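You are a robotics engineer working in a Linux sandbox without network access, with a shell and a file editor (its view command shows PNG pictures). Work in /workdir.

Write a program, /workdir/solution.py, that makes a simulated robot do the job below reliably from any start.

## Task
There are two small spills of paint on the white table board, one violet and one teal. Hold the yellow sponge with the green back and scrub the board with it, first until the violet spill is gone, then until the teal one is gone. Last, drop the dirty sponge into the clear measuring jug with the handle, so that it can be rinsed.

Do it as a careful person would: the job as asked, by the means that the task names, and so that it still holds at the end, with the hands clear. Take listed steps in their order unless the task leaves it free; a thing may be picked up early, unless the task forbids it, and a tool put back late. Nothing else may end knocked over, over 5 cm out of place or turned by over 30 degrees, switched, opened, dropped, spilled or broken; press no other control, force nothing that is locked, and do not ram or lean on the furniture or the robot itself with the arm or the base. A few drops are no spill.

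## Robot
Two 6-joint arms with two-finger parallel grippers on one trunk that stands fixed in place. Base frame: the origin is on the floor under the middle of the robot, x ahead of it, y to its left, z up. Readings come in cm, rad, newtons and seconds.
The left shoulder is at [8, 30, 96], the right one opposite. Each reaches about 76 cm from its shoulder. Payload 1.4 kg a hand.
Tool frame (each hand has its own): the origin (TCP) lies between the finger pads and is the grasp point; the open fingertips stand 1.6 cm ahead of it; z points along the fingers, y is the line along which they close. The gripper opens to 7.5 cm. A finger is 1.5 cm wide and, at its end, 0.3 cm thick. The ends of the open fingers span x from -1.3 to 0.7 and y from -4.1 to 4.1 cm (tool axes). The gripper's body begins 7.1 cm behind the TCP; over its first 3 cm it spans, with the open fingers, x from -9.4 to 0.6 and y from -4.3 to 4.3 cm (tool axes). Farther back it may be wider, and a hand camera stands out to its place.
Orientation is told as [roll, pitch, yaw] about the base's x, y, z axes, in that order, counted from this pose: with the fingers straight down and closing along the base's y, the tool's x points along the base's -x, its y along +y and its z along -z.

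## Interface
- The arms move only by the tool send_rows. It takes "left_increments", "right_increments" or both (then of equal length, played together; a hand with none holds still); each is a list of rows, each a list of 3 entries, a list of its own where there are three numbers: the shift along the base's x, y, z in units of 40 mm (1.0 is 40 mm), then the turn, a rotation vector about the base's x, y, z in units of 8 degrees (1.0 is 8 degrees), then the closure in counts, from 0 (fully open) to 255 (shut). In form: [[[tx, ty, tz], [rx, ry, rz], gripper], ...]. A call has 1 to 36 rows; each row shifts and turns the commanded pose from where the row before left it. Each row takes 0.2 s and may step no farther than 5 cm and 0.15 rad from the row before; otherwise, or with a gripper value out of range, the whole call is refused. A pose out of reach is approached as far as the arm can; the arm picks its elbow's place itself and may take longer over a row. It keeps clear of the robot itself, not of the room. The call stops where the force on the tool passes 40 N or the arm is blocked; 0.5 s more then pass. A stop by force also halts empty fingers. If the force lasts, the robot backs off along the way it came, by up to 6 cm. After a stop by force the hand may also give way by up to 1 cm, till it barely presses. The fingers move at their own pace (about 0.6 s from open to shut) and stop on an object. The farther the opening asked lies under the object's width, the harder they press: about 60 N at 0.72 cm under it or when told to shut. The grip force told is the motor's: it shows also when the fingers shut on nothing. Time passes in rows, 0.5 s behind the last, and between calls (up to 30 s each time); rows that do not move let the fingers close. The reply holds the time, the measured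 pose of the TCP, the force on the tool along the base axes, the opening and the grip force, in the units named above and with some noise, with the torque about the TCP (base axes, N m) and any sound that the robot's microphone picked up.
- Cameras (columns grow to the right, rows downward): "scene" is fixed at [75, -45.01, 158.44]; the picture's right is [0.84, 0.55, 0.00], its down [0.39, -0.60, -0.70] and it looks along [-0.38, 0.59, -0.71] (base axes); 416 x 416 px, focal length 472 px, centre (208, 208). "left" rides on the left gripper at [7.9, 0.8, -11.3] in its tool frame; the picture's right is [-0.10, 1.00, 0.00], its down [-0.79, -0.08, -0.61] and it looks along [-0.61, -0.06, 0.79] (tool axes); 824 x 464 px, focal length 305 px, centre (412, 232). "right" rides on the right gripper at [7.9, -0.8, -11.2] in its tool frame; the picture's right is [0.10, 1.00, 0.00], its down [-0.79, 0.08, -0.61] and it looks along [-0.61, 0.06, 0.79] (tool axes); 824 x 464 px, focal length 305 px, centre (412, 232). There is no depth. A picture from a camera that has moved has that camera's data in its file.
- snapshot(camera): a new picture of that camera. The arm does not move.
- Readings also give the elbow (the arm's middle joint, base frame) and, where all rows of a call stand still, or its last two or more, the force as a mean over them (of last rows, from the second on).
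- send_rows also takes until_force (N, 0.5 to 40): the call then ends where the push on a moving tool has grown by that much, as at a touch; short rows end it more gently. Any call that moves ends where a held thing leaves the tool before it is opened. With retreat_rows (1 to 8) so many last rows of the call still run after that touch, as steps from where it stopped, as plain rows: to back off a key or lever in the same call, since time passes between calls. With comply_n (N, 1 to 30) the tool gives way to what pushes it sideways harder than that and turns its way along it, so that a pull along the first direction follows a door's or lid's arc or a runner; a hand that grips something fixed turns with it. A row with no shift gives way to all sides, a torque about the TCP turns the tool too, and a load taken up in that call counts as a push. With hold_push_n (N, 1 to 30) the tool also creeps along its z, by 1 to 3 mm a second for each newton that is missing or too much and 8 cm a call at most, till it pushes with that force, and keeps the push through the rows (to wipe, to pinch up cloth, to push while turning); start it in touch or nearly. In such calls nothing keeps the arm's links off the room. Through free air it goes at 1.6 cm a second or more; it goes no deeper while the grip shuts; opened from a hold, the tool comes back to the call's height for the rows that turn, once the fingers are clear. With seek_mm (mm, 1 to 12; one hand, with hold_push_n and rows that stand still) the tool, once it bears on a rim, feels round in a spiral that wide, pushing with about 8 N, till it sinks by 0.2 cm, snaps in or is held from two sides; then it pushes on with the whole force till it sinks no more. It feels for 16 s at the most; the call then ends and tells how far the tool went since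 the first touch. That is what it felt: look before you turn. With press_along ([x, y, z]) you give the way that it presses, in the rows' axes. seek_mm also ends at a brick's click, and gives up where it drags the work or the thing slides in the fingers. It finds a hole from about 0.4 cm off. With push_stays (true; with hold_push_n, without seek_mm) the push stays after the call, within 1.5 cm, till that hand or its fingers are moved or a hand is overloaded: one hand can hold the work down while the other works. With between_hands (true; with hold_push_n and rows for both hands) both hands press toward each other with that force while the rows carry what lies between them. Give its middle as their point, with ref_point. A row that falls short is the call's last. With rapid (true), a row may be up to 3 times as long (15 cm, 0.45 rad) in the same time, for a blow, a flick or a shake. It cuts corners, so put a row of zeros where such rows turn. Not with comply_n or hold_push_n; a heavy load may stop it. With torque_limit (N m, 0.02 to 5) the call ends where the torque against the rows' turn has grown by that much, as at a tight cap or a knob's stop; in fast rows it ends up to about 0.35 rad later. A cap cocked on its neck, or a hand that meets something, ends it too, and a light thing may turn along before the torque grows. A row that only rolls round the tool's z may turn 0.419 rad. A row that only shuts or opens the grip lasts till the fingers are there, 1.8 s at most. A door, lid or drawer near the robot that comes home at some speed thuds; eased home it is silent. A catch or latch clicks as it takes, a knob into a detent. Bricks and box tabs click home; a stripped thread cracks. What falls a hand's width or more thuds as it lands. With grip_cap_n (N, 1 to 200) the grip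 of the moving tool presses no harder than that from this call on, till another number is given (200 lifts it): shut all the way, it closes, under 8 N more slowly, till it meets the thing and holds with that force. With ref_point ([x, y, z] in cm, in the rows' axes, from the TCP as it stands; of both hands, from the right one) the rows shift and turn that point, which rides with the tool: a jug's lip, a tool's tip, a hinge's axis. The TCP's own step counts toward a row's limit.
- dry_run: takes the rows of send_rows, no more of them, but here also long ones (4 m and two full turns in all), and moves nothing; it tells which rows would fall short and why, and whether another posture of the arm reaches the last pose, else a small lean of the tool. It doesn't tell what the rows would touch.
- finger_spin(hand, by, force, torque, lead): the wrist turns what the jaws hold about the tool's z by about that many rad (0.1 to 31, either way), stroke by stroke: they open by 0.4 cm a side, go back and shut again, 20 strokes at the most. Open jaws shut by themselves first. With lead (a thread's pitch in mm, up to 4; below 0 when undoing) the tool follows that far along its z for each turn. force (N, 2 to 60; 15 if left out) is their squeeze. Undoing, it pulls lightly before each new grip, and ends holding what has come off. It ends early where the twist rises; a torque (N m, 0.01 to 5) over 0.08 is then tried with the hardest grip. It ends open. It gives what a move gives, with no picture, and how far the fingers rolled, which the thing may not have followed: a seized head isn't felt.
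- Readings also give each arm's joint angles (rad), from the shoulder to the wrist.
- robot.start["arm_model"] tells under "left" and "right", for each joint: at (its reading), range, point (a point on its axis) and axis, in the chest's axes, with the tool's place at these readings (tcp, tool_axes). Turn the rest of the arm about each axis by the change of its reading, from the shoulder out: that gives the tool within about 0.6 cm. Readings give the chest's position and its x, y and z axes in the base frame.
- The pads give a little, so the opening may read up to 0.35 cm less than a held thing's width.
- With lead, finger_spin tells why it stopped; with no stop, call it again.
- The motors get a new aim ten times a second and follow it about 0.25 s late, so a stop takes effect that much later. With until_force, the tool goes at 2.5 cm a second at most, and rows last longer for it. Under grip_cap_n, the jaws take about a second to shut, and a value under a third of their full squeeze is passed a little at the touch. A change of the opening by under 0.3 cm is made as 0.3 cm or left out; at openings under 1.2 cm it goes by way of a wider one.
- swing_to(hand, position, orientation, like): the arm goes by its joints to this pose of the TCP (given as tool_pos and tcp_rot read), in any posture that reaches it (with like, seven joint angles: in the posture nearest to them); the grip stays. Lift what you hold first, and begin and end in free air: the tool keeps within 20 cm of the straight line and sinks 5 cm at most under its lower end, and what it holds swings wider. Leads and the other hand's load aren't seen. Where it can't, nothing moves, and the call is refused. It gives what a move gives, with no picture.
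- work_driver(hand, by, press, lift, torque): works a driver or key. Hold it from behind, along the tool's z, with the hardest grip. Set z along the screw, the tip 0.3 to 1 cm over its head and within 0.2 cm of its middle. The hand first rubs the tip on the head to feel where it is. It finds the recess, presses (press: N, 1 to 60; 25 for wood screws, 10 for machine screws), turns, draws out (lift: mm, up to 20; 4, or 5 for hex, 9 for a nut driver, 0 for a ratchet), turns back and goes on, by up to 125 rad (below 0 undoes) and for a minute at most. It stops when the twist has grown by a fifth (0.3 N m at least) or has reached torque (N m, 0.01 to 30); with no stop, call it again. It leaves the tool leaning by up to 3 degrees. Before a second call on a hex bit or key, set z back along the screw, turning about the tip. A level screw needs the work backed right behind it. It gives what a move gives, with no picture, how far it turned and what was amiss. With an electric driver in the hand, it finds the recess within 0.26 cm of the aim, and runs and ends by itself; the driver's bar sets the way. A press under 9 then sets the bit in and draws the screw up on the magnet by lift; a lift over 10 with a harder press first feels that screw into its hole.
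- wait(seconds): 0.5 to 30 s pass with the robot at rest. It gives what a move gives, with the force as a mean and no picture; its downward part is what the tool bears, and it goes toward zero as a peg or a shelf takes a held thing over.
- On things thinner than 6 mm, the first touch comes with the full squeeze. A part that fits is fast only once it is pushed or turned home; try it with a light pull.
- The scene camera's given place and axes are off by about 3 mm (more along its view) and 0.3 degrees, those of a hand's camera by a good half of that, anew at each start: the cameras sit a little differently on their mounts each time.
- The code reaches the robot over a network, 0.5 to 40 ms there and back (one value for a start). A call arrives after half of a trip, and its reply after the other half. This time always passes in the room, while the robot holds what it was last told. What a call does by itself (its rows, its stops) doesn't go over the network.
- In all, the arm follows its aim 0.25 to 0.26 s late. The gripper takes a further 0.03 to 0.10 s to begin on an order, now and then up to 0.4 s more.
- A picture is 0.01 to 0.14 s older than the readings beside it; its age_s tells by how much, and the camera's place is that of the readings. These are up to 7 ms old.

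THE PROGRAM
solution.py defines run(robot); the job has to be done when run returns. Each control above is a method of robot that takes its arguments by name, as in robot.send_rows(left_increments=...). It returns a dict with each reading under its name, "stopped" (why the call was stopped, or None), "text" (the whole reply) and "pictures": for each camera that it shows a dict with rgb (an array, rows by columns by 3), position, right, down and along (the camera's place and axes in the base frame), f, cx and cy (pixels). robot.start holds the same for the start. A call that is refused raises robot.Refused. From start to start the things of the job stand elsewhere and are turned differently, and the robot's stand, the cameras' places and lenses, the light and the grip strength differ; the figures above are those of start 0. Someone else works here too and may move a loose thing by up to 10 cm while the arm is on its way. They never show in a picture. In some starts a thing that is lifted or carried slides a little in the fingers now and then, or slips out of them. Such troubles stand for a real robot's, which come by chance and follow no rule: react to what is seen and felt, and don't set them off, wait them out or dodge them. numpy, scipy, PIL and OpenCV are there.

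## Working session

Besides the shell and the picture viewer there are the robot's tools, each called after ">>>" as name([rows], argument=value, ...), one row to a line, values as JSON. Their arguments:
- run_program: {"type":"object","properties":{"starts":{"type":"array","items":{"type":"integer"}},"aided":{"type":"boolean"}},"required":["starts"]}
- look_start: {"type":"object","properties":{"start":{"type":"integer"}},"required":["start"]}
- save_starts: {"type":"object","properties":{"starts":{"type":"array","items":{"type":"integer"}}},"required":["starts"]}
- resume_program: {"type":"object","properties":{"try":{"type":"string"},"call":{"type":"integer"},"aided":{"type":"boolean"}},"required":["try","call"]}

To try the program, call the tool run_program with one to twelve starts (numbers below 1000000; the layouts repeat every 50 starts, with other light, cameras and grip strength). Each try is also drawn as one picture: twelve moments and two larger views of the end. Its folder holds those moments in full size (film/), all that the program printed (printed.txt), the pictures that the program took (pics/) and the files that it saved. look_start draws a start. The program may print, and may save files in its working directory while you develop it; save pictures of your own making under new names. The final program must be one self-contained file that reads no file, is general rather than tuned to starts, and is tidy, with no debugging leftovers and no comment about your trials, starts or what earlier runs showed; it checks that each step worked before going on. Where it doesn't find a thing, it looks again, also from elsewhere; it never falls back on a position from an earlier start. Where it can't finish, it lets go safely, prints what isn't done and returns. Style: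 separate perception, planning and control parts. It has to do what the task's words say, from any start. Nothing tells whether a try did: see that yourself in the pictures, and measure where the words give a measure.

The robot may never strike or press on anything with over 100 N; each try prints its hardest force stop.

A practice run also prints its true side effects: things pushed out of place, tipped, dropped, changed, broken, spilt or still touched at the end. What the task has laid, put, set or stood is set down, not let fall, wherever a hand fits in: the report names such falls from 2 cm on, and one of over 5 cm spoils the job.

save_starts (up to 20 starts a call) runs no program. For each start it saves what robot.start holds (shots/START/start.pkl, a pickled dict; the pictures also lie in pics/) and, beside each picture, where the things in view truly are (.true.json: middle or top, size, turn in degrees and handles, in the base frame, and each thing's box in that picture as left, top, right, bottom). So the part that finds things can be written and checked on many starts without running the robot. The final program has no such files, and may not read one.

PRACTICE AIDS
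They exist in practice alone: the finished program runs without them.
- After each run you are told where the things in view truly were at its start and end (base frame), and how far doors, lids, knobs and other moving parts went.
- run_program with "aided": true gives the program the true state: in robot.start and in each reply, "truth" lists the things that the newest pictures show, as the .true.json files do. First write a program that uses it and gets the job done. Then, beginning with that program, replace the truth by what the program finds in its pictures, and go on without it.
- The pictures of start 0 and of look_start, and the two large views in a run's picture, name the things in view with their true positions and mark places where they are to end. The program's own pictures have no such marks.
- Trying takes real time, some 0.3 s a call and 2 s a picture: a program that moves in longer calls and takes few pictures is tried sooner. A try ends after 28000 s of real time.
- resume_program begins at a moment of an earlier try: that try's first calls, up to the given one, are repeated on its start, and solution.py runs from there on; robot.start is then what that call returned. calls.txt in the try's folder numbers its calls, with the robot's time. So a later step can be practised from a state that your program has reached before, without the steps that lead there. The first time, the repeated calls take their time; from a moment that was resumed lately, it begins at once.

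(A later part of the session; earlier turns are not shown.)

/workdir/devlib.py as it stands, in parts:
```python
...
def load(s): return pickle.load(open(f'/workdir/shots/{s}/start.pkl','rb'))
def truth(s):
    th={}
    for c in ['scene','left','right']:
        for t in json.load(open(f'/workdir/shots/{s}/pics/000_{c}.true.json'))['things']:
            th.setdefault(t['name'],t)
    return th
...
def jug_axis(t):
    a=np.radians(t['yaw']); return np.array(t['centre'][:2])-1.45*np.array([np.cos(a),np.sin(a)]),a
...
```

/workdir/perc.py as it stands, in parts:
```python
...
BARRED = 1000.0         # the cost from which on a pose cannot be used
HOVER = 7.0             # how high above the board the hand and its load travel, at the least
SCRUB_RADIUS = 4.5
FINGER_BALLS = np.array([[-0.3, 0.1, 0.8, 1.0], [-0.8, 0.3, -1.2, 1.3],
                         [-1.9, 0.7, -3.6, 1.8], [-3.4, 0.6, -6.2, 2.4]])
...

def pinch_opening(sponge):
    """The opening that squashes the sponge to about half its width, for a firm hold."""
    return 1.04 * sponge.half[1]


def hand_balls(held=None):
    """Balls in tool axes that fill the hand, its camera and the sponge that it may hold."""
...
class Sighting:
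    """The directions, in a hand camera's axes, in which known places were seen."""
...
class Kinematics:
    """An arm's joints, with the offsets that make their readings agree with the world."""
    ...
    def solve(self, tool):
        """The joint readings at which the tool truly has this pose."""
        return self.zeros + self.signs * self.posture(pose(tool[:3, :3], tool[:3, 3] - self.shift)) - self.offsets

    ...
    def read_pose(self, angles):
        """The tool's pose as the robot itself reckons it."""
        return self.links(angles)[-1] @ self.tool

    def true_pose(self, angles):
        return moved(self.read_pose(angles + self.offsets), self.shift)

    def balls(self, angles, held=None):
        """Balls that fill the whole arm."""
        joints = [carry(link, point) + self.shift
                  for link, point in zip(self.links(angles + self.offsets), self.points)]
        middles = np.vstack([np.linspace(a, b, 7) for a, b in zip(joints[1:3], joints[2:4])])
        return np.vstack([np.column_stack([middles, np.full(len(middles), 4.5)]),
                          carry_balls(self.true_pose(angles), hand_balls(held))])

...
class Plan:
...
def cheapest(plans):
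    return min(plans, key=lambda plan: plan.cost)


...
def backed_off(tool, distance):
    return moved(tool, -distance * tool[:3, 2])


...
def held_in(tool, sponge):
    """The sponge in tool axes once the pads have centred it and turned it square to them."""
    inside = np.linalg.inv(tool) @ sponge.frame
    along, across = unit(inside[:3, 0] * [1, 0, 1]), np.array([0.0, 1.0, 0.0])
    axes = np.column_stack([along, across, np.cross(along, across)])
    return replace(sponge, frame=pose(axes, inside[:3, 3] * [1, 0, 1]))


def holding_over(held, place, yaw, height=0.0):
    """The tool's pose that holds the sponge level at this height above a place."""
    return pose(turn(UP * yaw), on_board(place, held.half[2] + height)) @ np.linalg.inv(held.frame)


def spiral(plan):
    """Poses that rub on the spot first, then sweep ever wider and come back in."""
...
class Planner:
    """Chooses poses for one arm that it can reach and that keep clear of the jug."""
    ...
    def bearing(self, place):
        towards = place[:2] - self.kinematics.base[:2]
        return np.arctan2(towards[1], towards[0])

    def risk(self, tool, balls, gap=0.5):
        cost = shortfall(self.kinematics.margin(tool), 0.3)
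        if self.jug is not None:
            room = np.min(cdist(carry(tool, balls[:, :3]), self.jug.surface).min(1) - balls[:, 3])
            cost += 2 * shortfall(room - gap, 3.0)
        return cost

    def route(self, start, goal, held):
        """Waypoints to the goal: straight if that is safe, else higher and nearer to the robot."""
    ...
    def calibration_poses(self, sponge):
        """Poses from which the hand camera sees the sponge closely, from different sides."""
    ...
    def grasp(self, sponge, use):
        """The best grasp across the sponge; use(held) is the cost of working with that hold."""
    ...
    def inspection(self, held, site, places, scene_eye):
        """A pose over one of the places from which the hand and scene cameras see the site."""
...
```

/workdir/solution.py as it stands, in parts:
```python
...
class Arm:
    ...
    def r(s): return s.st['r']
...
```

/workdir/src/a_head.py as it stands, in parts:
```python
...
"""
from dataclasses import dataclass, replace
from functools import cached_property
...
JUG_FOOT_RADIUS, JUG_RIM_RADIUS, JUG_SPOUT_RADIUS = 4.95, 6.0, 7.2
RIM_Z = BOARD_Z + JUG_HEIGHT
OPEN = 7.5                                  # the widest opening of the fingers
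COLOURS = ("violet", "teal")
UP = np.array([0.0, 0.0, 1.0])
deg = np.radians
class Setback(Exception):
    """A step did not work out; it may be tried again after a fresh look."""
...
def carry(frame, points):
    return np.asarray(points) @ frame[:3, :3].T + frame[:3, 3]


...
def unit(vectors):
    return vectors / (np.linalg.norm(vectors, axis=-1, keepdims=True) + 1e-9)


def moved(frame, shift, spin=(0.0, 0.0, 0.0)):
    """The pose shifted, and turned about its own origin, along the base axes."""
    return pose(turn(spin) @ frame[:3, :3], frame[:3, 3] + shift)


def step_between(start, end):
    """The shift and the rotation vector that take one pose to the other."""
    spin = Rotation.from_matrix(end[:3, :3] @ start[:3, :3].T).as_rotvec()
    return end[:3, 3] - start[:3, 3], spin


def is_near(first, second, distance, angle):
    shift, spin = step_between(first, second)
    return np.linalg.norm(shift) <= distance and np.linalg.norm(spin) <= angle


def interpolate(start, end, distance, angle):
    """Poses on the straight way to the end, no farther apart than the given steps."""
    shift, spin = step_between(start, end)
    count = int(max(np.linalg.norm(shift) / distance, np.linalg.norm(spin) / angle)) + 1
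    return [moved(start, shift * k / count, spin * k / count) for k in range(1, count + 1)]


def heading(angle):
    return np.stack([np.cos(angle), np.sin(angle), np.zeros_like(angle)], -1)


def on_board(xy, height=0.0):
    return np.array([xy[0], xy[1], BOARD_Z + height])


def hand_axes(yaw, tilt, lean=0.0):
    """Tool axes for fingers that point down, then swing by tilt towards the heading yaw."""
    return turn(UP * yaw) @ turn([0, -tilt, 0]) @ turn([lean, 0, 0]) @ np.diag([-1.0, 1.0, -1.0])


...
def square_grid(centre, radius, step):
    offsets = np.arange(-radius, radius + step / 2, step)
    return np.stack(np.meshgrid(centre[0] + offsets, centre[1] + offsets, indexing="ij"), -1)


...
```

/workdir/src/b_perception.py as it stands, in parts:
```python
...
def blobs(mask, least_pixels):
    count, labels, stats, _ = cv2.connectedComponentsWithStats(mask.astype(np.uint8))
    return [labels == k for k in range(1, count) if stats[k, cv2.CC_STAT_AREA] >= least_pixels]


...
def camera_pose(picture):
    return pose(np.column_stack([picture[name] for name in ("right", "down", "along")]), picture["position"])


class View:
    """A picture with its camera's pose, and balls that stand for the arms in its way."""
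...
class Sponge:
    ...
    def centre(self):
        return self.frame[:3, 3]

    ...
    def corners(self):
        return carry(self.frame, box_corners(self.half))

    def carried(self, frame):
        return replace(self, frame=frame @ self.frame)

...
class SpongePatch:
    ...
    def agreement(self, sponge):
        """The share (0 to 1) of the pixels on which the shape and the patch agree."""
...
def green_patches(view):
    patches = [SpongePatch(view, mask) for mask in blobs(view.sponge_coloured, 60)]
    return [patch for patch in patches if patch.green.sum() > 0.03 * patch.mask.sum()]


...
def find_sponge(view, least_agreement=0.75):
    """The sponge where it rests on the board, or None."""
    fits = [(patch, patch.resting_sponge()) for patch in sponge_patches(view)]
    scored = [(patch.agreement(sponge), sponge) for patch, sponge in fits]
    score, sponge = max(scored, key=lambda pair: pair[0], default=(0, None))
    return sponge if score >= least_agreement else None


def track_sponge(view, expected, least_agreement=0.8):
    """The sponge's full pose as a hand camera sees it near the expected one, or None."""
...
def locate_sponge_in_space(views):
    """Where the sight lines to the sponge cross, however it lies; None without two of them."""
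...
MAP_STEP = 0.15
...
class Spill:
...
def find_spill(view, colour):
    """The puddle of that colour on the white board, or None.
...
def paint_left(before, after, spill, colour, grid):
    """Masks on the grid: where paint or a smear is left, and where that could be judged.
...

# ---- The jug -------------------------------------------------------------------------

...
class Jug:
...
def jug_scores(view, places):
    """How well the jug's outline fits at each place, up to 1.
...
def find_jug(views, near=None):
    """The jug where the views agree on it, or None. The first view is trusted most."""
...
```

View /workdir/tmp/m.png

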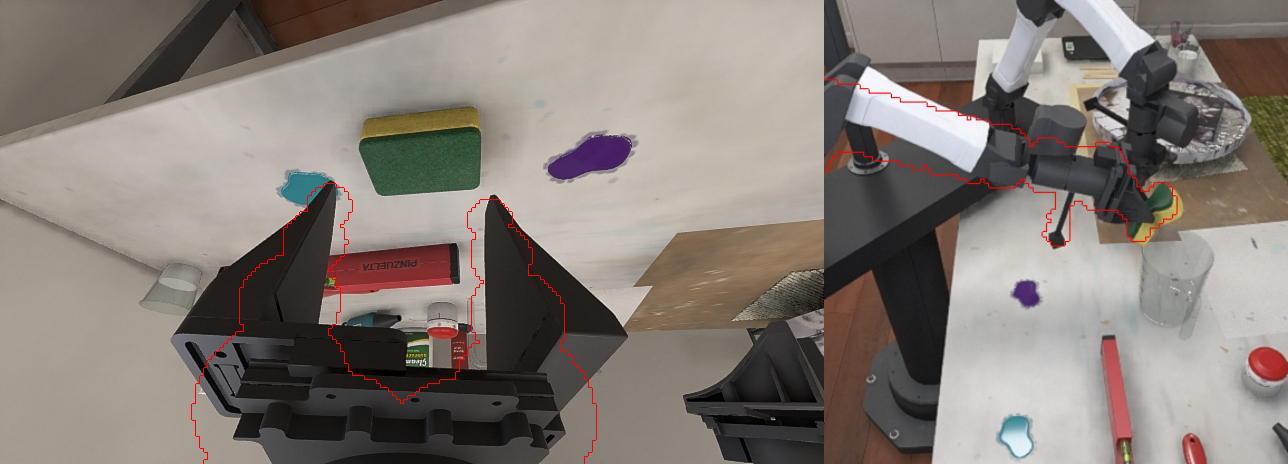

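```bash
cd /workdir && python3 - <<'E'
c=open('src/c_planning.py').read()
i=c.index('FINGER_BALLS = '); j=c.index('def pinch_opening')
c=c[:i]+'''FINGER_BALLS = np.array([[-0.3, 0.2, 0.9, 0.9], [-0.5, 0.5, -0.7, 1.1], [-0.6, 0.8, -2.4, 1.3],
                         [-0.7, 1.1, -4.3, 1.5], [-0.8, 1.3, -6.3, 1.8], [-3.6, 1.0, -5.2, 2.2]])
BODY_BALLS = np.array([[-1.2, y, -8.6, 2.3] for y in (-3.0, 0.0, 3.0)]
                      + [[-6.0, y, -8.8, 3.4] for y in (-2.0, 2.0)]
                      + [[-4.3, 0.0, -12.5, 4.0], [-4.3, 0.0, -17.0, 4.0], [-10.0, 0.0, -16.6, 4.0],
                         [1.5, 0.0, -13.5, 1.6], [4.8, 0.0, -13.0, 1.6], [8.4, 0.0, -12.2, 2.2]])


'''+c[j:]
c=c.replace('np.full(len(middles), 4.5)','np.full(len(middles), 5.0)')
c=c.replace('''    """The sponge in tool axes once the pads have centred it and turned it square to them."""''','''    """The sponge in tool axes once the pads have centred it, squared it and squeezed it forward."""''')
c=c.replace("pose(axes, inside[:3, 3] * [1, 0, 1]))","pose(axes, inside[:3, 3] * [1, 0, 1] + [0, 0, 0.6]))")
open('src/c_planning.py','w').write(c)
E
cat > src/d_control.py <<'E'
# ======================================================================================
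# Control
# ======================================================================================

ROW_SHIFT, ROW_TURN, MOST_ROWS = 4.0, deg(8), 36
STILL = (np.zeros(3), np.zeros(3))
PRESS = 1.7             # how far the soft arm is sent beyond the board, for a push of some 4 N
LEAST_GRIP = 2.5        # finger force, in N, under which the hand is empty
LOOKOUTS = ((26.0, 38.0, 110.0, 45.0, 35.0),        # x, |y|, z, inward yaw and tilt of a hand
            (30.0, 52.0, 112.0, 55.0, 35.0),
            (34.0, 24.0, 112.0, 20.0, 25.0))


class Rig:
    """The robot with its latest readings, its two arms and its scene camera."""

    def __init__(self, robot):
        self.robot, self.readings = robot, robot.start
        self.arms = [Arm(self, side) for side in ("right", "left")]
        self.scene_pose = camera_pose(robot.start["pictures"]["scene"])

    def picture(self, camera):
        return self.robot.snapshot(camera=camera)["pictures"][camera]

    def balls(self, viewer=None):
        """Balls round both arms, with room for error except on the arm that is looking."""
        return np.vstack([arm.kinematics.balls(arm.angles, arm.held) + [0, 0, 0, 0.2 if arm is viewer else 1.5]
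                          for arm in self.arms])

    def look(self):
        return View(self.picture("scene"), self.scene_pose, self.balls())


class Arm:
    """Moves one arm. Its joints are soft, so every move starts from where it measurably is."""

    def __init__(self, rig, side):
        self.rig, self.side = rig, side
        self.kinematics = Kinematics(rig.readings, side)
        self.opening = OPEN
        self.held = None            # the sponge in tool axes
        self.calibrated = False

    @property
    def angles(self):
        return np.array(self.rig.readings[f"{self.side}_joint angles"])[self.kinematics.joints]

    @property
    def pose(self):
        return self.kinematics.true_pose(self.angles)

    @property
    def feels_sponge(self):
        return self.rig.readings[f"{self.side}_finger_force"] >= LEAST_GRIP

    def view_of(self, picture):
        return View(picture, self.pose @ self.kinematics.camera, self.rig.balls(self))

    def look(self):
        return self.view_of(self.rig.picture(self.side))

    def send(self, steps):
        closure = round(255 * (1 - self.opening / OPEN))
        rows = [[(shift / ROW_SHIFT).tolist(), (spin / ROW_TURN).tolist(), closure] for shift, spin in steps]
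        for first in range(0, len(rows), MOST_ROWS):
            reply = self.rig.robot.send_rows(**{f"{self.side}_increments": rows[first:first + MOST_ROWS]})
            self.rig.readings = reply
            if reply["stopped"]:
                raise Setback(f"the {self.side} arm stopped: {reply['stopped']}")

    def trace(self, waypoints, pace):
        """Make the same moves as lead from the first waypoint on, at most pace cm to a row."""
        poses = [self.kinematics.read_pose(self.kinematics.solve(waypoint)) for waypoint in waypoints]
        path = poses[:1]
        for goal in poses[1:]:
            if goal is poses[-1] or not is_near(path[-1], goal, 0.01, 0.001):
                path += interpolate(path[-1], goal, pace, 0.12)
        self.send([step_between(*pair) for pair in zip(path, path[1:])] + [STILL])

    def follow(self, waypoints, pace=3.0):
        self.trace([self.pose] + waypoints, pace)

    def reach(self, goal, pace=1.0, tolerance=0.25):
        """Go straight to the goal and make up for what friction leaves of the way."""
        for _ in range(4):
            if is_near(self.pose, goal, tolerance, tolerance * deg(5)):
                break
            self.follow([goal], pace)

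    def set_opening(self, opening):
        for self.opening in np.linspace(self.opening, opening, 4)[1:]:
            self.send([STILL, STILL])

    def release(self):
        self.held = None
        self.set_opening(OPEN)

    def touch_down(self, tool, press):
        """Lower the sponge to about this pose, until the arm has given way by press cm."""
        self.reach(moved(tool, UP * 4), tolerance=0.5)
        self.follow([moved(tool, UP * 1.5)], 0.8)
        given = 0.0
        while given < press:
            height = self.pose[2, 3]
            if height < tool[2, 3] - 2.5:
                raise Setback("the board is not felt under the sponge")
            self.send([(-0.5 * UP, np.zeros(3))])
            given = max(given + 0.5 - (height - self.pose[2, 3]), 0.0)


class Job:
    """The steps of the job, what is known of the table, and how far the work has got."""

    def __init__(self, robot):
        self.rig = Rig(robot)
        self.sponge = self.jug = None
        self.sponge_home = None     # where the sponge was found first
        self.spills = {}
        self.untouched = {}         # per colour: the pose and the views from before scrubbing
        self.dirty = list(COLOURS)
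        self.rinsing = False        # the sponge lies in the jug
        self.hold_marks = None      # the held sponge as the hand camera saw it last

    # ---- Moving about ----

    def planner(self, arm):
        return Planner(arm.kinematics, self.jug)

    def travel(self, arm, goal):
        if not is_near(arm.pose, goal, 1.5, deg(6)):
            arm.follow(self.planner(arm).route(arm.pose, goal, arm.held))

    def rise(self, arm, height):
        arm.follow([moved(arm.pose, UP * height)], 1.5)

    def park(self, lookout=LOOKOUTS[0]):
        x, y, z, yaw, tilt = lookout
        for arm in self.rig.arms:
            outward = np.sign(arm.kinematics.base[1])
            self.travel(arm, pose(hand_axes(-outward * deg(yaw), deg(tilt)), (x, outward * y, z)))

    # ---- Looking ----

    def sightings(self, arm, view):
        """The bearings of the sponge and the puddles in a hand view, for calibration."""
        known, seen = [], []
        sponge = self.sponge and track_sponge(view, self.sponge)
        if sponge:
            known, seen = list(self.sponge.corners), list(sponge.corners)
        for colour, spill in self.spills.items():
            again = colour not in self.untouched and spill.whole and find_spill(view, colour)
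            if again and again.whole and np.linalg.norm(again.centre - spill.centre) < 12:
                known.append(on_board(spill.centre))
                seen.append(on_board(again.centre))
        if not known:
            return []
        return [Sighting(arm.angles, np.array(known), unit(carry(np.linalg.inv(view.frame), seen)))]

    def note_things(self, view):
        self.sponge = self.sponge or find_sponge(view)
        for colour in self.dirty:
            known = self.spills.get(colour)
            if colour not in self.untouched and not (known and known.whole):
                spill = find_spill(view, colour)
                if spill and (spill.whole or not known):
                    self.spills[colour] = spill

    def sponge_in_jug(self, views):
        self.jug = find_jug(views) or self.jug
        place = locate_sponge_in_space(views)
        return (place is not None and np.linalg.norm(place[:2] - self.jug.axis) < JUG_FOOT_RADIUS
                and place[2] < RIM_Z - 4)

    def survey(self):
        """Find all things, with the arms out of the way; look from elsewhere for what is missing."""
        self.sponge = None
        for lookout in LOOKOUTS:
            self.park(lookout)
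            scene = self.rig.look()
            pictures = {arm: self.rig.picture(arm.side) for arm in self.rig.arms}
            if not self.dirty and self.sponge_in_jug([scene] + [arm.view_of(pictures[arm]) for arm in pictures]):
                self.rinsing = True
                return
            self.note_things(scene)
            for arm in pictures:
                arm.kinematics.calibrate(self.sightings(arm, arm.view_of(pictures[arm])))
            views = [arm.view_of(pictures[arm]) for arm in pictures]
            for view in views:
                self.note_things(view)
            jug = find_jug([scene] + views)
            self.jug = jug or self.jug
            found = {"sponge": self.sponge, "jug": jug, **{f"{c} spill": self.spills.get(c) for c in self.dirty}}
            missing = [name for name, thing in found.items() if thing is None]
            if not missing:
                if self.sponge_home is None:
                    self.sponge_home = self.sponge.centre[:2]
                return
        raise Setback("cannot find the " + " and the ".join(missing))

    def calibrate(self, arm):
        """Look at the sponge from several sides, and make sure that it lay still meanwhile."""
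        sponge, sightings = self.sponge, []
        for tool in self.planner(arm).calibration_poses(sponge):
            self.travel(arm, tool)
            sightings += self.sightings(arm, arm.look())
        self.survey()
        if np.linalg.norm(self.sponge.corners[:, None] - sponge.corners, axis=2).min(1).max() > 0.8:
            raise Setback("the sponge was moved")
        if len(sightings) < 3:
            raise Setback("the hand camera does not get a good look at the sponge")
        arm.kinematics.calibrate(sightings)
        arm.calibrated = True

    # ---- Holding the sponge ----

    def best_grasp(self, sponge):
        """The arm and the grasp that serve the remaining steps best."""
        options = []
        for arm in self.rig.arms:
            planner, costs = self.planner(arm), {}

            def use(held):
                key = held.corners.round(1).ptp(0).tobytes() if False else np.ptp(held.corners, axis=0).round(1).tobytes()
                if key not in costs:
                    steps = [planner.scrub(held, self.spills[colour].centre) for colour in self.dirty]
                    steps.append(planner.drop(held))
                    costs[key] = sum(min(step.cost, BARRED / 2 / 3 ** k) for k, step in enumerate(steps))
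                return costs[key]

            plan = planner.grasp(sponge, use)
            options.append((plan.cost + 2 * (not arm.calibrated), arm, plan))
        return min(options, key=lambda option: option[0])

    def pick_up(self):
        _, arm, plan = self.best_grasp(self.sponge)
        while plan.cost < BARRED and not arm.calibrated:
            self.calibrate(arm)
            _, arm, plan = self.best_grasp(self.sponge)
        if plan.cost >= BARRED:
            raise Setback("no hand can get at the sponge")
        sponge = self.close_in(arm, plan)
        arm.held = held_in(arm.pose, sponge)
        arm.set_opening(pinch_opening(sponge))
        self.rise(arm, HOVER + 1)
        self.hold_marks = None
        self.check_hold(arm)
        return arm

    def close_in(self, arm, plan):
        """Bring the open fingers round the sponge, steering by the hand camera."""
        grip, sponge = np.linalg.inv(plan.sponge.frame) @ plan.tool, plan.sponge
        self.travel(arm, backed_off(plan.tool, 10))
        for back, tolerance in ((10, 9.0), (6.5, 1.0), (4, 0.3), (1.8, 0.45), (0, 0.7)):
            for _ in range(4):
                arm.reach(backed_off(sponge.frame @ grip, back), tolerance=0.5 if back > 5 else 0.2)
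                sponge = track_sponge(arm.look(), sponge)
                if sponge is None or not is_near(sponge.frame, plan.sponge.frame, 2.5, deg(15)):
                    raise Setback("the sponge is not where it was")
                if abs((np.linalg.inv(arm.pose) @ sponge.frame @ grip)[1, 3]) < tolerance:
                    break
            else:
                raise Setback("the fingers do not line up with the sponge")
        return sponge

    def check_hold(self, arm):
        """Make sure that the sponge is in the hand, and follow it where it has slid a little."""
        seen = arm.feels_sponge and track_sponge(arm.look(), arm.held.carried(arm.pose), 0.65)
        if not seen:
            raise Setback("the sponge is not properly in the hand")
        marks = np.linalg.inv(arm.pose) @ seen.frame
        if self.hold_marks is not None and not is_near(marks, self.hold_marks, 0.4, deg(7)):
            arm.held = replace(arm.held, frame=moved(arm.held.frame, *step_between(self.hold_marks, marks)))
            self.hold_marks = None
        if self.hold_marks is None:
            self.hold_marks = marks

    def put_down(self, arm):
        """Set the sponge on a free place of the board, from where it can be taken up well."""
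        planner, balls = self.planner(arm), hand_balls(arm.held)
        places = [self.sponge_home] + [spill.centre for colour, spill in self.spills.items() if colour not in self.dirty]
        plans = []
        for place, swing in product(places, deg([0, 45, -45, 90, -90])):
            tool = holding_over(arm.held, place, planner.bearing(place) + swing)
            cost = planner.risk(tool, balls, 1.5) + abs(swing)
            if cost < BARRED:
                cost += min(self.best_grasp(arm.held.carried(tool))[0], BARRED) / 2
            plans.append(Plan(cost, tool))
        tool = cheapest(plans).tool
        self.travel(arm, moved(tool, UP * HOVER))
        arm.touch_down(tool, 0.6)

    def let_go(self):
        """Leave both hands open and clear of the board, with the sponge set down."""
        for arm in self.rig.arms:
            if arm.held is not None and arm.feels_sponge:
                with suppress(Setback, self.rig.robot.Refused):
                    self.put_down(arm)
            with suppress(Setback, self.rig.robot.Refused):
                arm.release()
                if arm.pose[2, 3] < RIM_Z + 6:
                    self.rise(arm, 8.0)

    # ---- Scrubbing ----

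    def inspect(self, arm, colour):
        """Views of the spill's place by the hand and the scene camera, always from the same pose."""
        site = self.spills[colour].centre
        known_arm, tool, _ = self.untouched.get(colour, (None, None, None))
        if known_arm is not arm:
            ends = [self.sponge_home, self.jug.axis] + [spill.centre for spill in self.spills.values()]
            places = [site + distance * unit(end - site) for end in ends for distance in (12, 16, 20)
                      if distance < np.linalg.norm(end - site) + 3]
            tool = self.planner(arm).inspection(arm.held, site, places or ends, self.rig.scene_pose[:3, 3]).tool
        self.travel(arm, tool)
        arm.reach(tool, tolerance=0.5)
        self.check_hold(arm)
        return arm, tool, [arm.look(), self.rig.look()]

    def rub(self, arm, place):
        plan = self.planner(arm).scrub(arm.held, place)
        if plan.cost >= BARRED:
            raise Setback("this hold does not reach the paint")
        self.travel(arm, moved(plan.tool, UP * HOVER))
        self.check_hold(arm)
        plan = self.planner(arm).scrub(arm.held, place)
        arm.touch_down(plan.tool, PRESS)
        arm.trace(spiral(plan), 2.5)
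        self.rise(arm, HOVER + PRESS)

    def scrub(self, arm, colour):
        """Scrub the spill, then whatever is left of it, until the board is clean there."""
        spill = self.spills[colour]
        if colour not in self.untouched:
            self.untouched[colour] = self.inspect(arm, colour)
        place = spill.centre
        for _ in range(4):
            self.rub(arm, place)
            place = worst_remains(self.untouched[colour][2], self.inspect(arm, colour)[2], spill, colour)
            if place is None:
                break
        self.dirty.remove(colour)

    # ---- Dropping the sponge ----

    def drop(self, arm):
        """Hold the sponge into the jug's mouth, wherever the jug stands by then, and let go."""
        other = next(each for each in self.rig.arms if each is not arm)
        for _ in range(4):
            plan = self.planner(arm).drop(arm.held)
            if plan.cost >= BARRED:
                raise Setback("this hold does not reach the jug")
            self.travel(arm, moved(plan.tool, UP * 6))
            held, jug = arm.held, self.jug
            self.check_hold(arm)
            seen = find_jug([self.rig.look(), other.look()], jug.axis)
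            if seen is None:
                raise Setback("the jug is not where it was")
            if np.linalg.norm(seen.axis - jug.axis) > 1.2:
                self.jug = seen
            elif arm.held is held:
                arm.reach(moved(plan.tool, UP * 4), tolerance=0.3)
                arm.reach(plan.tool, tolerance=0.4)
                arm.release()
                self.rise(arm, 6.0)
                return
        raise Setback("the sponge and the jug do not line up")

    # ---- The whole job ----

    def advance(self):
        self.survey()
        if not self.rinsing:
            arm = self.pick_up()
            while self.dirty:
                self.scrub(arm, self.dirty[0])
            self.drop(arm)

    def do(self):
        for arm in self.rig.arms:
            self.rise(arm, 14.0)
        for _ in range(12):
            try:
                self.advance()
            except (Setback, self.rig.robot.Refused) as trouble:
                print(f"Setback: {trouble}")
                self.let_go()
            if self.rinsing:
                return


def run(robot):
    job = Job(robot)
    job.do()
    undone = [f"the {colour} spill is not scrubbed away" for colour in job.dirty]
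    undone += ["the sponge is not seen in the jug"] * (not job.rinsing)
    print("Not done: " + "; ".join(undone) if undone else "Both spills are gone and the sponge is in the jug.")
E
python3 - <<'E'
p='/workdir/src/d_control.py'; d=open(p).read()
d=d.replace("key = held.corners.round(1).ptp(0).tobytes() if False else np.ptp(held.corners, axis=0).round(1).tobytes()","key = np.ptp(held.corners, axis=0).round(1).tobytes()")
open(p,'w').write(d)
p='/workdir/src/a_head.py'; a=open(p).read().replace('from dataclasses','from contextlib import suppress\nfrom dataclasses'); open(p,'w').write(a)
p='/workdir/src/b_perception.py'; b=open(p).read()
b=b.replace('''# ---- The jug ---''','''def worst_remains(befores, afters, spill, colour):
    """The place of the largest mark that scrubbing has left, or None where the board is clean."""
    grid = square_grid(spill.centre, 12.0, MAP_STEP)
    found = [paint_left(before, after, spill, colour, grid) for before, after in zip(befores, afters)]
    marks = np.any([mask for mask, _ in found], axis=0) & (np.linalg.norm(grid - spill.centre, axis=-1) < 11)
    largest = max(blobs(marks, 1), key=np.sum, default=None)
    return None if largest is None else grid[largest].mean(0)


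# ---- The jug ---''')
open(p,'w').write(b)
E
cat > dev_tail.py <<'E'


# ---------------- DEV ----------------
import pickle as _pk, time as _tm, traceback as _tb
np.set_printoptions(precision=2, suppress=True, linewidth=170)
_L = []; _D = {'views': [], 'held': [], 'paint': []}; _S = {'truth': {}, 'n': 0, 'job': None}
def _log(*a):
    _L.append('%5.1f %3d ' % (_S['job'].rig.readings['t'] if _S['job'] else 0, _S['n']) + ' '.join(str(x) for x in a))
    open('log.txt', 'w').write('\n'.join(_L) + '\n')
class _Robot:
    def __init__(s, r): s.r = r; s.start = r.start; s.Refused = r.Refused; s._t(r.start)
    def _t(s, rep):
        _S['last'] = [t['name'] for t in rep.get('truth', [])]
        for t in rep.get('truth', []): _S['truth'][t['name']] = t
        return rep
    def send_rows(s, **k): _S['n'] += 1; return s.r.send_rows(**k)
    def snapshot(s, **k):
        _S['n'] += 1; rep = s._t(s.r.snapshot(**k)); rep['pictures'][k['camera']]['n'] = '%03d_%s' % (_S['n'], k['camera']); return rep
def _true(n):
    t = _S['truth'].get(n)
    if t is None: return np.full(3, np.nan)
    if n == 'sponge': return np.array(t['centre'])
    return np.r_[np.array(t['centre'][:2]) - 1.45 * heading(deg(t['yaw']))[:2], t['yaw']]
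def _wrap(owner, name, after):
    f = owner[name] if isinstance(owner, dict) else getattr(owner, name)
    def g(*a, **k):
        try: r = f(*a, **k)
        except Setback as e:
            if not getattr(e, 'seen', 0): e.seen = 1; _log('SETBACK in', name, e)
            raise
        try: after(r, *a, **k)
        except Exception: _log('logerr', name, _tb.format_exc()[-300:])
        return r
    if isinstance(owner, dict): owner[name] = g
    else: setattr(owner, name, g)
def _ypt(T): return np.degrees(Rotation.from_matrix(T[:3, :3] @ np.diag([-1., 1, -1])).as_euler('xyz')[::-1] * [1, -1, 1]).round(0)
def _vi(r, v, p, f, b): v.n = p.get('n'); _D['views'].append((v.n, f, b))
_wrap(View, '__init__', _vi)
_wrap(Job, '__init__', lambda r, j, rb: _S.update(job=j))
_wrap(Job, 'survey', lambda r, j: _log('survey rinsing', j.rinsing, 'sponge', j.sponge and (j.sponge.centre, j.sponge.lie[2]), 'true', _true('sponge'), {c: (s.centre, round(s.radius, 1), s.whole) for c, s in j.spills.items()}))
def _fj(r, views, near=None):
    pl = square_grid(r.axis if r else _true('measuring jug')[:2], 2.5, .1).reshape(-1, 2) if r or 'measuring jug' in _S['truth'] else None
    sc = [] if pl is None else [jug_scores(v, pl) for v in views]
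    _log('jug', r and (r.axis, np.degrees(r.handles).round().astype(int)[[0, -1]], len(r.handles)), 'true', _true('measuring jug'), [(v.n, round(float(s.max()), 2), pl[s.argmax()].round(1)) for v, s in zip(views, sc)])
_wrap(globals(), 'find_jug', _fj)
_wrap(globals(), 'locate_sponge_in_space', lambda r, v: _log('locate', r, 'true', _true('sponge')))
_wrap(Kinematics, 'calibrate', lambda r, k, s: (_log('calib', k.base[1].round(), [len(x.places) for x in s], np.degrees(k.offsets).round(1), k.shift), _D.update({'sight%d' % k.base[1].round(): [(x.angles, x.places, x.directions) for x in k.sightings]})))
_wrap(Job, 'best_grasp', lambda r, j, s: _log('grasp', r[1].side, round(r[0], 1), r[2].tool[:3, 3], _ypt(r[2].tool)))
_wrap(Job, 'close_in', lambda r, j, a, p: _log('closed in', 'err in tool', (np.linalg.inv(a.pose) @ r.frame @ np.linalg.inv(p.sponge.frame) @ p.tool)[:3, 3], 'seen-plan', r.centre - p.sponge.centre, 'seen-true', r.centre - _true('sponge')))
def _ch(r, j, a):
    _log('hold', a.rig.readings[a.side + '_opening'], a.rig.readings[a.side + '_finger_force'], 'held', a.held.centre, 'seen', _S['tr'][0], _S['tr'][1], 'est-true', a.held.carried(a.pose).centre - _true('sponge'), 'tcp', a.pose[:3, 3], _ypt(a.pose))
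    _D['held'].append((a.side, a.angles, a.held.centre, _true('sponge')))
_wrap(Job, 'check_hold', _ch)
def _tr(r, v, e, *a):
    if r is None: _log('track none', v.n); return
    T = np.linalg.inv(v.frame @ np.linalg.inv(_S['job'].rig.arms['left' in v.n].kinematics.camera)) @ r.frame
    _S['tr'] = (T[:3, 3], 'pitch %.0f ag %.2f %s' % (np.degrees(np.arctan2(T[2, 0], -T[0, 0])), max(p.agreement(r) for p in green_patches(v)), v.n))
_wrap(globals(), 'track_sponge', _tr)
_wrap(Arm, 'touch_down', lambda r, a, t, p: _log('down', a.pose[:3, 3] - t[:3, 3], 'F', a.rig.readings[a.side + '_force'], _ypt(t)))
_wrap(globals(), 'spiral', lambda r, p: _log('spiral', p.radii, round(p.cost, 1)))
def _wr(r, b, a, s, c): _log('remains', c, r, [v.n for v in b + a]); _D['paint'].append((c, s.centre, s.radius, [(v.n, v.frame, v.balls) for v in b + a]))
_wrap(globals(), 'worst_remains', _wr)
_wrap(Arm, 'release', lambda r, a: _log('release', a.side, a.pose[:3, 3], _ypt(a.pose)))
_run = run
def run(robot):
    try: _run(_Robot(robot))
    except Exception: _log(_tb.format_exc()); raise
    finally: _pk.dump(_D, open('dev.pkl', 'wb'))
E
cat > build.sh <<'E'
#!/bin/sh
cd /workdir; cat src/*.py > perc.py
if [ "$1" = final ]; then cp perc.py solution.py; else cat perc.py dev_tail.py > solution.py; fi
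python3 -c "import solution"; wc -l solution.py
E
chmod +x build.sh; ./build.sh
cat > t_plan.py <<'E'
import perc as P, time, types
from devlib import *
np.set_printoptions(precision=1,suppress=True,linewidth=150)
def ypt(T): return np.degrees(P.Rotation.from_matrix(T[:3,:3]@np.diag([-1.,1,-1])).as_euler('xyz')[::-1]*[1,-1,1]).round(0)
for s in range(20):
    d=load(s); J=P.Job(types.SimpleNamespace(start=d)); p=d['pictures']['scene']; v=P.View(p,J.rig.scene_pose,J.rig.balls())
    J.note_things(v); j,a=jug_axis(truth(s)['measuring jug']); t=time.time(); f=P.find_jug([v]); t1=time.time()-t
    J.jug=P.Jug(j,a+np.radians([-8,0,8]))
    if J.sponge is None: J.sponge=P.find_sponge(v,0)
    J.spills.setdefault('teal',P.Spill(np.array([60,-18.]),3.7,True))
    t=time.time(); c,arm,plan=J.best_grasp(J.sponge); t2=time.time()-t; pl=J.planner(arm); held=P.held_in(plan.tool,plan.sponge)
    sc=[pl.scrub(held,J.spills[c].centre) for c in P.COLOURS]; dr=pl.drop(held)
    print(s,'jug',f and((f.axis-j),len(f.handles)),arm.side,'%.1f'%c,ypt(plan.tool),len(pl.calibration_poses(J.sponge)),[('%.1f'%x.cost,float(x.radii.min())) for x in sc],'drop %.1f'%dr.cost,ypt(dr.tool)[:2],'z %.1f'%(dr.tool[2,3]-P.RIM_Z),'t %.1f %.1f'%(t1,t2))
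E
python3 t_plan.py
```

```text
1330 solution.py
0 jug (array([-0. ,  0.2]), 59) right 2.5 [-26.  26.  -0.] 7 [('0.0', 4.5), ('0.1', 3.75)] drop 0.4 [ 0. 90.] z 3.1 t 0.5 0.4
1 jug (array([0.9, 0.5]), 7) right 2.3 [38. 26.  0.] 6 [('0.0', 4.5), ('0.0', 4.5)] drop 0.3 [ 0. 90.] z 3.1 t 0.4 0.2
2 jug (array([ 0. , -0.2]), 41) right 1.9 [55. 20. -0.] 7 [('0.0', 4.5), ('0.0', 4.5)] drop -0.4 [ 0. 90.] z 3.1 t 0.5 0.4
3 jug (array([0.1, 0.6]), 6) right 1.9 [-53.  20.   0.] 7 [('0.0', 4.5), ('0.0', 4.5)] drop -0.4 [ 0. 90.] z 3.1 t 0.4 0.4
4 jug (array([-0.4,  0.5]), 17) right 2.7 [83. 20. -0.] 6 [('0.4', 3.0), ('0.0', 4.5)] drop -0.0 [ 0. 90.] z 3.1 t 0.4 0.2
5 jug (array([-0.7,  0. ]), 19) right 2.1 [-37.  20.   0.] 6 [('0.1', 3.75), ('0.1', 3.75)] drop -0.4 [ 0. 90.] z 3.1 t 0.4 0.3
6 jug None right 1.9 [74. 20.  0.] 6 [('0.0', 4.5), ('0.0', 4.5)] drop -0.4 [ 0. 90.] z 3.1 t 0.4 0.2
7 jug (array([0.1, 0.2]), 3) right 4.3 [-54.  32.   0.] 7 [('0.7', 2.25), ('0.1', 3.75)] drop 1.2 [ 0. 90.] z 3.1 t 0.4 0.3
8 jug (array([-0.4, -0.4]), 3) right 2.8 [23. 26.  0.] 7 [('0.0', 4.5), ('0.4', 3.0)] drop 0.3 [ 0. 90.] z 3.1 t 0.4 0.2
9 jug (array([-0.5, -0.3]), 5) right 57.6 [-38.  26.  -0.] 7 [('0.0', 4.5), ('0.0', 4.5)] drop 4223.5 [ 0. 90.] z 3.1 t 0.4 0.3
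10 jug (array([-0.4, -0.2]), 9) right 2.4 [30. 26. -0.] 7 [('0.0', 4.5), ('0.0', 4.5)] drop 0.4 [ 0. 90.] z 3.1 t 0.4 0.4
11 jug (array([-1.2,  0. ]), 18) right 4.7 [-20.  38.   0.] 6 [('0.0', 4.5), ('0.0', 4.5)] drop 2.0 [ 0. 90.] z 4.3 t 0.4 0.3
12 jug (array([0.3, 0.3]), 13) right 2.8 [42. 26. -0.] 7 [('0.0', 4.5), ('0.4', 3.0)] drop 0.4 [ 0. 90.] z 3.1 t 0.4 0.4
13 jug (array([-0.6, -0.5]), 11) right 2.5 [113.  20.   0.] 7 [('0.0', 4.5), ('0.0', 4.5)] drop 0.2 [ 0. 90.] z 3.1 t 0.4 0.3
14 jug (array([-0.5,  0.1]), 8) right 1.9 [79. 20. -0.] 6 [('0.0', 4.5), ('0.0', 4.5)] drop -0.4 [ 0. 90.] z 3.1 t 0.4 0.4
15 jug (array([ 0.2, -0.4]), 4) right 1.9 [19. 20. -0.] 7 [('0.0', 4.5), ('0.0', 4.5)] drop -0.4 [ 0. 90.] z 3.1 t 0.4 0.4
16 jug (array([0.5, 0.5]), 3) right 3.0 [118.  20.  -5.] 4 [('0.1', 3.75), ('0.0', 4.5)] drop -0.4 [ 0. 90.] z 3.1 t 0.4 0.4
17 jug (array([ 0.4, -0.4]), 3) right 3.4 [93. 26. -0.] 7 [('0.0', 4.5), ('1.1', 2.25)] drop 0.4 [ 0. 90.] z 3.1 t 0.4 0.2
18 jug (array([-0. ,  0.6]), 3) right 2.4 [31. 26. -0.] 4 [('0.0', 4.5), ('0.0', 4.5)] drop 0.4 [ 0. 90.] z 3.1 t 0.4 0.3
19 jug (array([-0.1,  0.3]), 6) right 2.3 [-51.  20.  -0.] 7 [('0.0', 4.5), ('0.4', 3.0)] drop -0.4 [ 0. 90.] z 3.1 t 0.4 0.3<sys>:0: UserWarning: Gimbal lock detected. Setting third angle to zero since it is not possible to uniquely determine all angles.
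```

>>> run_program(starts=[0], aided=true)

```text
start 0: the program ran to its end; ended at 516 s after 408 calls; force stops 0; side effects: none; picture: runs/005_start0/film.png
truly, at the start (base frame, cm): sponge middle [45.1, -10.6, 77.6]; measuring jug middle [54.5, 22.4, 83.2], turned 75.0 degrees; paper towel middle [72.3, 44.7, 76.0], its own corners [[52.6, 43.1, 76.1], [73.9, 25.0, 76.0], [92.0, 46.2, 76.0], [70.8, 64.3, 76.1]], 100% lying open; spirit level middle [73.9, -5.3, 78.6], turned -45.0 degrees; dial middle [82.0, 21.2, 80.8], turned to 0.0 degrees (shut 0.0, open 355.0); timer middle [82.0, 21.2, 77.7], turned -45.0 degrees; cream grip mat middle [33.8, 72.0, 76.2], turned -35.0 degrees; paint tray middle [30.0, 72.5, 81.1], turned to 0.0 degrees (shut 0.0, open 360.0); wet bloom painting middle [35.0, 74.1, 83.6], turned -70.0 degrees
truly, at the end (base frame, cm): sponge middle [54.1, 20.5, 81.1]; measuring jug middle [54.5, 22.4, 83.2], turned 75.0 degrees
truly, parts that move: dial turns from 0 (shut) to 355 (open) degrees: 0 at the start, 0 to 0 on the way, 0 at the end; paint tray turns from 0 (shut) to 360 (open) degrees: 0 at the start, 0 to 0 on the way, 0 at the end; gas knob of the torch turns from 0 (shut) to 90 (open) degrees: 0 at the start, 0 to 0 on the way, 0 at the end; igniter of the torch slides from 0 (shut) to 4 (open) mm: -0 at the start, -0 to -0 on the way, -0 at the end
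Setback: the right arm stopped: stopped in row 2 (right hand): the held thing left the tool; the commanded pose is now the measured one
Setback: the right arm stopped: stopped in row 1 (right hand): the held thing left the tool; the commanded pose is now the measured one
Setback: the right arm stopped: stopped in row 1 (right hand): the held thing left the tool; the commanded pose is now the measured one
Setback: the right arm stopped: stopped in row 2 (right hand): the held thing left the tool; the commanded pose is now the measured one
Setback: the right arm stopped: stopped in row 2 (right hand): the held thing left the tool; the commanded pose is now the measured one
Setback: the right arm stopped: stopped in row 2 (right hand): the held thing left the tool; the commanded pose is now the measured one
Setback: the right arm stopped: stopped in row 2 (right hand): the held thing left the tool; the commanded pose is now the measured one
Setback: the right arm stopped: stopped in row 2 (right hand): the held thing left the tool; the commanded pose is now the measured one
Both spills are gone and the sponge is in the jug.
```

```bash
cd /workdir; cut -c1-230 runs/005_start0/log.txt | sed 's/np.float64//g; s/array//g' | head -70
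```

```text
 10.0   7 calib -30.0 [10] [ 0.7  1.1  0.8  0.4 -1.  -0.3] [ 0.03 -0.02 -0.02]
 10.0   7 calib 30.0 [10] [ 0.9  0.4  0.6  0.6 -2.7 -2.3] [-0.12  0.22 -0.  ]
 10.0   7 jug (([54.24, 21.19]), ([ 60, 308]), 15) true [54.12 21.   75.  ] [('005_scene', 0.76, ([54.2, 21.2])), ('006_right', 0.2, ([54.1, 22.6])), ('007_left', 0.71, ([53.6, 21.1]))]
 10.0   7 survey rinsing False sponge (([ 45.23, -10.23,  77.6 ]), ([0., 0., 1.])) true [ 45.1 -10.6  77.6] {'violet': (([40.43,  9.65]), (3.7), True), 'teal': (([ 58.8, -11.6]), (3.7), True
 10.0   7 grasp right 2.5 [ 45.23 -10.23  78.4 ] [-26.  26.  -0.]
 35.1  26 calib -30.0 [10] [ 0.7  1.3  0.8  0.3 -1.1 -0.4] [ 0.05 -0.04 -0.02]
 35.1  26 calib 30.0 [10] [ 0.3  0.6  0.8  0.4 -3.1 -3.2] [-0.17  0.34 -0.04]
 35.1  26 jug (([54.15, 21.29]), ([ 60, 284]), 8) true [54.12 21.   75.  ] [('024_scene', 0.78, ([54.3, 21.2])), ('025_right', 0.36, ([54.8, 21.9])), ('026_left', 0.73, ([53.7, 21.2]))]
 35.1  26 survey rinsing False sponge (([ 45.24, -10.22,  77.6 ]), ([0., 0., 1.])) true [ 45.1 -10.6  77.6] {'violet': (([40.43,  9.65]), (3.7), True), 'teal': (([ 58.8, -11.6]), (3.7), True
 35.1  26 calib -30.0 [9, 9, 9, 9, 9, 8, 9] [ 0.2  0.1  0.6  2.5 -0.1 -0.9] [1.68 0.53 0.13]
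 35.1  26 grasp right 0.4 [ 45.24 -10.22  78.4 ] [-26.  20.  -0.]
 47.4  37 closed in err in tool [-0.09  0.03 -0.01] seen-plan [-0.27  0.11  0.25] seen-true [-0.13  0.49  0.25]
 49.6  39 grasp right 0.4 [ 45.23 -10.23  78.4 ] [27. 20. -0.]
 49.6  39 grasp right 0.4 [ 45.23 -10.23  78.4 ] [72. 20.  0.]
 49.6  39 grasp right 0.4 [ 45.23 -10.23  78.4 ] [-18.  20.   0.]
 49.6  39 grasp right 0.4 [ 45.23 -10.23  78.4 ] [117.  20.   0.]
 49.6  39 grasp right 0.4 [ 45.23 -10.23  78.4 ] [-63.  20.   0.]
 62.2  48 down [ 0.12  0.1  -0.43] F [-0.6, -0.5, 5.0] [27. 20.  0.]
 66.2  51 release right [ 45.01 -10.31  78.55] [27. 20.  0.]
 70.9  55 release left [ 27.85  35.96 107.45] [-38.  29.  -4.]
 75.0  60 calib -30.0 [10] [ 0.2  0.1  0.5  2.5 -0.1 -0.9] [1.68 0.53 0.13]
 75.0  60 calib 30.0 [10] [-0.   0.9  0.9  0.3 -3.4 -3.6] [-0.18  0.41 -0.04]
 75.0  60 jug (([54.23, 21.21]), ([ 60, 276]), 9) true [54.12 21.   75.  ] [('058_scene', 0.79, ([54.2, 21.2])), ('059_right', 0.55, ([54.2, 21. ])), ('060_left', 0.76, ([53.5, 21.5]))]
 75.0  60 survey rinsing False sponge (([ 45.33, -10.24,  77.6 ]), ([0., 0., 1.])) true [ 45.2 -10.6  77.6] {'violet': (([40.43,  9.65]), (3.7), True), 'teal': (([ 58.8, -11.6]), (3.7), True
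 75.0  60 grasp right 0.4 [ 45.33 -10.24  78.4 ] [27. 20. -0.]
 91.9  76 closed in err in tool [ 0.14 -0.12 -0.05] seen-plan [-0.25 -0.18  0.22] seen-true [-0.11  0.17  0.22]
 93.9  78 grasp right 0.4 [ 45.23 -10.23  78.4 ] [27. 20. -0.]
 93.9  78 grasp right 0.4 [ 45.23 -10.23  78.4 ] [72. 20.  0.]
 93.9  78 grasp right 0.4 [ 45.23 -10.23  78.4 ] [-18.  20.  -0.]
 93.9  78 grasp right 0.4 [ 45.23 -10.23  78.4 ] [117.  20.   0.]
 93.9  78 grasp right 0.4 [ 45.23 -10.23  78.4 ] [-63.  20.   0.]
105.2  87 down [ 0.25  0.15 -0.4 ] F [-0.4, -0.4, 4.9] [27. 20.  0.]
109.0  90 release right [ 45.46 -10.16  78.66] [26. 20.  0.]
113.6  94 release left [ 27.91  36.34 107.33] [-38.  30.  -4.]
117.8  99 calib -30.0 [10] [ 0.2  0.1  0.5  2.6 -0.1 -0.9] [1.7  0.51 0.12]
117.8  99 calib 30.0 [10] [-0.2  1.1  0.9  0.3 -3.5 -3.8] [-0.19  0.45 -0.05]
117.8  99 jug (([54.06, 21.1 ]), ([ 60, 272]), 8) true [54.12 21.   75.  ] [('097_scene', 0.76, ([54.3, 21.2])), ('098_right', 0.59, ([54.1, 20.4])), ('099_left', 0.74, ([53.7, 21.4]))]
117.8  99 survey rinsing False sponge (([ 45.6 , -10.23,  77.6 ]), ([0., 0., 1.])) true [ 45.4 -10.6  77.6] {'violet': (([40.43,  9.65]), (3.7), True), 'teal': (([ 58.8, -11.6]), (3.7), True
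117.8  99 grasp right 0.4 [ 45.6  -10.23  78.4 ] [26. 26. -0.]
133.7 114 closed in err in tool [ 0.19 -0.13  0.08] seen-plan [-0.22 -0.14  0.13] seen-true [-0.01  0.23  0.13]
137.7 117 grasp right 0.4 [ 45.23 -10.23  78.4 ] [27. 26.  0.]
137.7 117 grasp right 0.4 [ 45.23 -10.23  78.4 ] [72. 26.  0.]
137.7 117 grasp right 0.4 [ 45.23 -10.23  78.4 ] [-18.  26.  -0.]
137.7 117 grasp right 0.4 [ 45.23 -10.23  78.4 ] [117.  26.  -0.]
137.7 117 grasp right 0.4 [ 45.23 -10.23  78.4 ] [117.  26.  -0.]
150.4 128 down [ 0.5   0.31 -0.29] F [-1.0, -0.6, 5.9] [27. 27.  0.]
155.2 131 release right [ 45.67 -10.05  78.98] [27. 28. -0.]
159.9 135 release left [ 27.93  36.47 107.29] [-38.  30.  -4.]
164.0 140 calib -30.0 [10] [ 0.2  0.1  0.4  2.7 -0.2 -0.9] [1.71 0.49 0.1 ]
164.0 140 calib 30.0 [10] [-0.2  1.4  1.1 -0.  -3.7 -4. ] [-0.17  0.47 -0.09]
164.0 140 jug (([54.15, 21.31]), ([ 60, 276]), 10) true [54.12 21.   75.  ] [('138_scene', 0.77, ([54.2, 21.2])), ('139_right', 0.58, ([54., 21.])), ('140_left', 0.75, ([53.6, 21.5]))]
164.0 140 survey rinsing False sponge (([ 45.94, -10.08,  77.6 ]), ([0., 0., 1.])) true [ 45.8 -10.5  77.6] {'violet': (([40.43,  9.65]), (3.7), True), 'teal': (([ 58.8, -11.6]), (3.7), True
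164.0 140 grasp right 0.4 [ 45.94 -10.08  78.4 ] [27. 20. -0.]
176.0 151 closed in err in tool [-0.2  -0.07  0.09] seen-plan [-0.18 -0.12  0.27] seen-true [-0.05  0.3   0.27]
178.9 153 grasp right 0.4 [ 45.23 -10.23  78.4 ] [27. 20.  0.]
178.9 153 grasp right 0.4 [ 45.23 -10.23  78.4 ] [72. 20.  0.]
178.9 153 grasp right 0.4 [ 45.23 -10.23  78.4 ] [-18.  20.  -0.]
178.9 153 grasp right 0.4 [ 45.23 -10.23  78.4 ] [117.  20.   0.]
178.9 153 grasp right 0.4 [ 45.23 -10.23  78.4 ] [-63.  20.   0.]
190.8 163 down [ 0.29  0.21 -0.56] F [-4.6, -2.2, 5.9] [27. 20.  0.]
194.6 166 release right [ 45.14 -10.31  78.53] [27. 21. -0.]
199.3 170 release left [ 28.09  36.56 107.08] [-38.  30.  -4.]
203.5 175 calib -30.0 [10] [ 0.2  0.1  0.4  2.7 -0.2 -0.9] [1.71 0.48 0.08]
203.5 175 calib 30.0 [10] [-0.2  1.7  1.2 -0.3 -3.9 -4.1] [-0.15  0.47 -0.12]
203.5 175 jug (([54.14, 21.22]), ([ 60, 276]), 8) true [54.12 21.   75.  ] [('173_scene', 0.77, ([54.2, 21.2])), ('174_right', 0.57, ([53.9, 20.9])), ('175_left', 0.74, ([53.6, 21.5]))]
203.5 175 survey rinsing False sponge (([ 45.59, -10.26,  77.6 ]), ([0., 0., 1.])) true [ 45.4 -10.6  77.6] {'violet': (([40.43,  9.65]), (3.7), True), 'teal': (([ 58.8, -11.6]), (3.7), True
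203.5 175 grasp right 0.4 [ 45.59 -10.26  78.4 ] [26. 20. -0.]
216.0 186 closed in err in tool [-0.09 -0.    0.12] seen-plan [-0.32  0.03  0.21] seen-true [-0.14  0.37  0.21]
218.9 188 grasp right 0.4 [ 45.23 -10.23  78.4 ] [27. 20. -0.]
218.9 188 grasp right 0.4 [ 45.23 -10.23  78.4 ] [72. 20.  0.]
```

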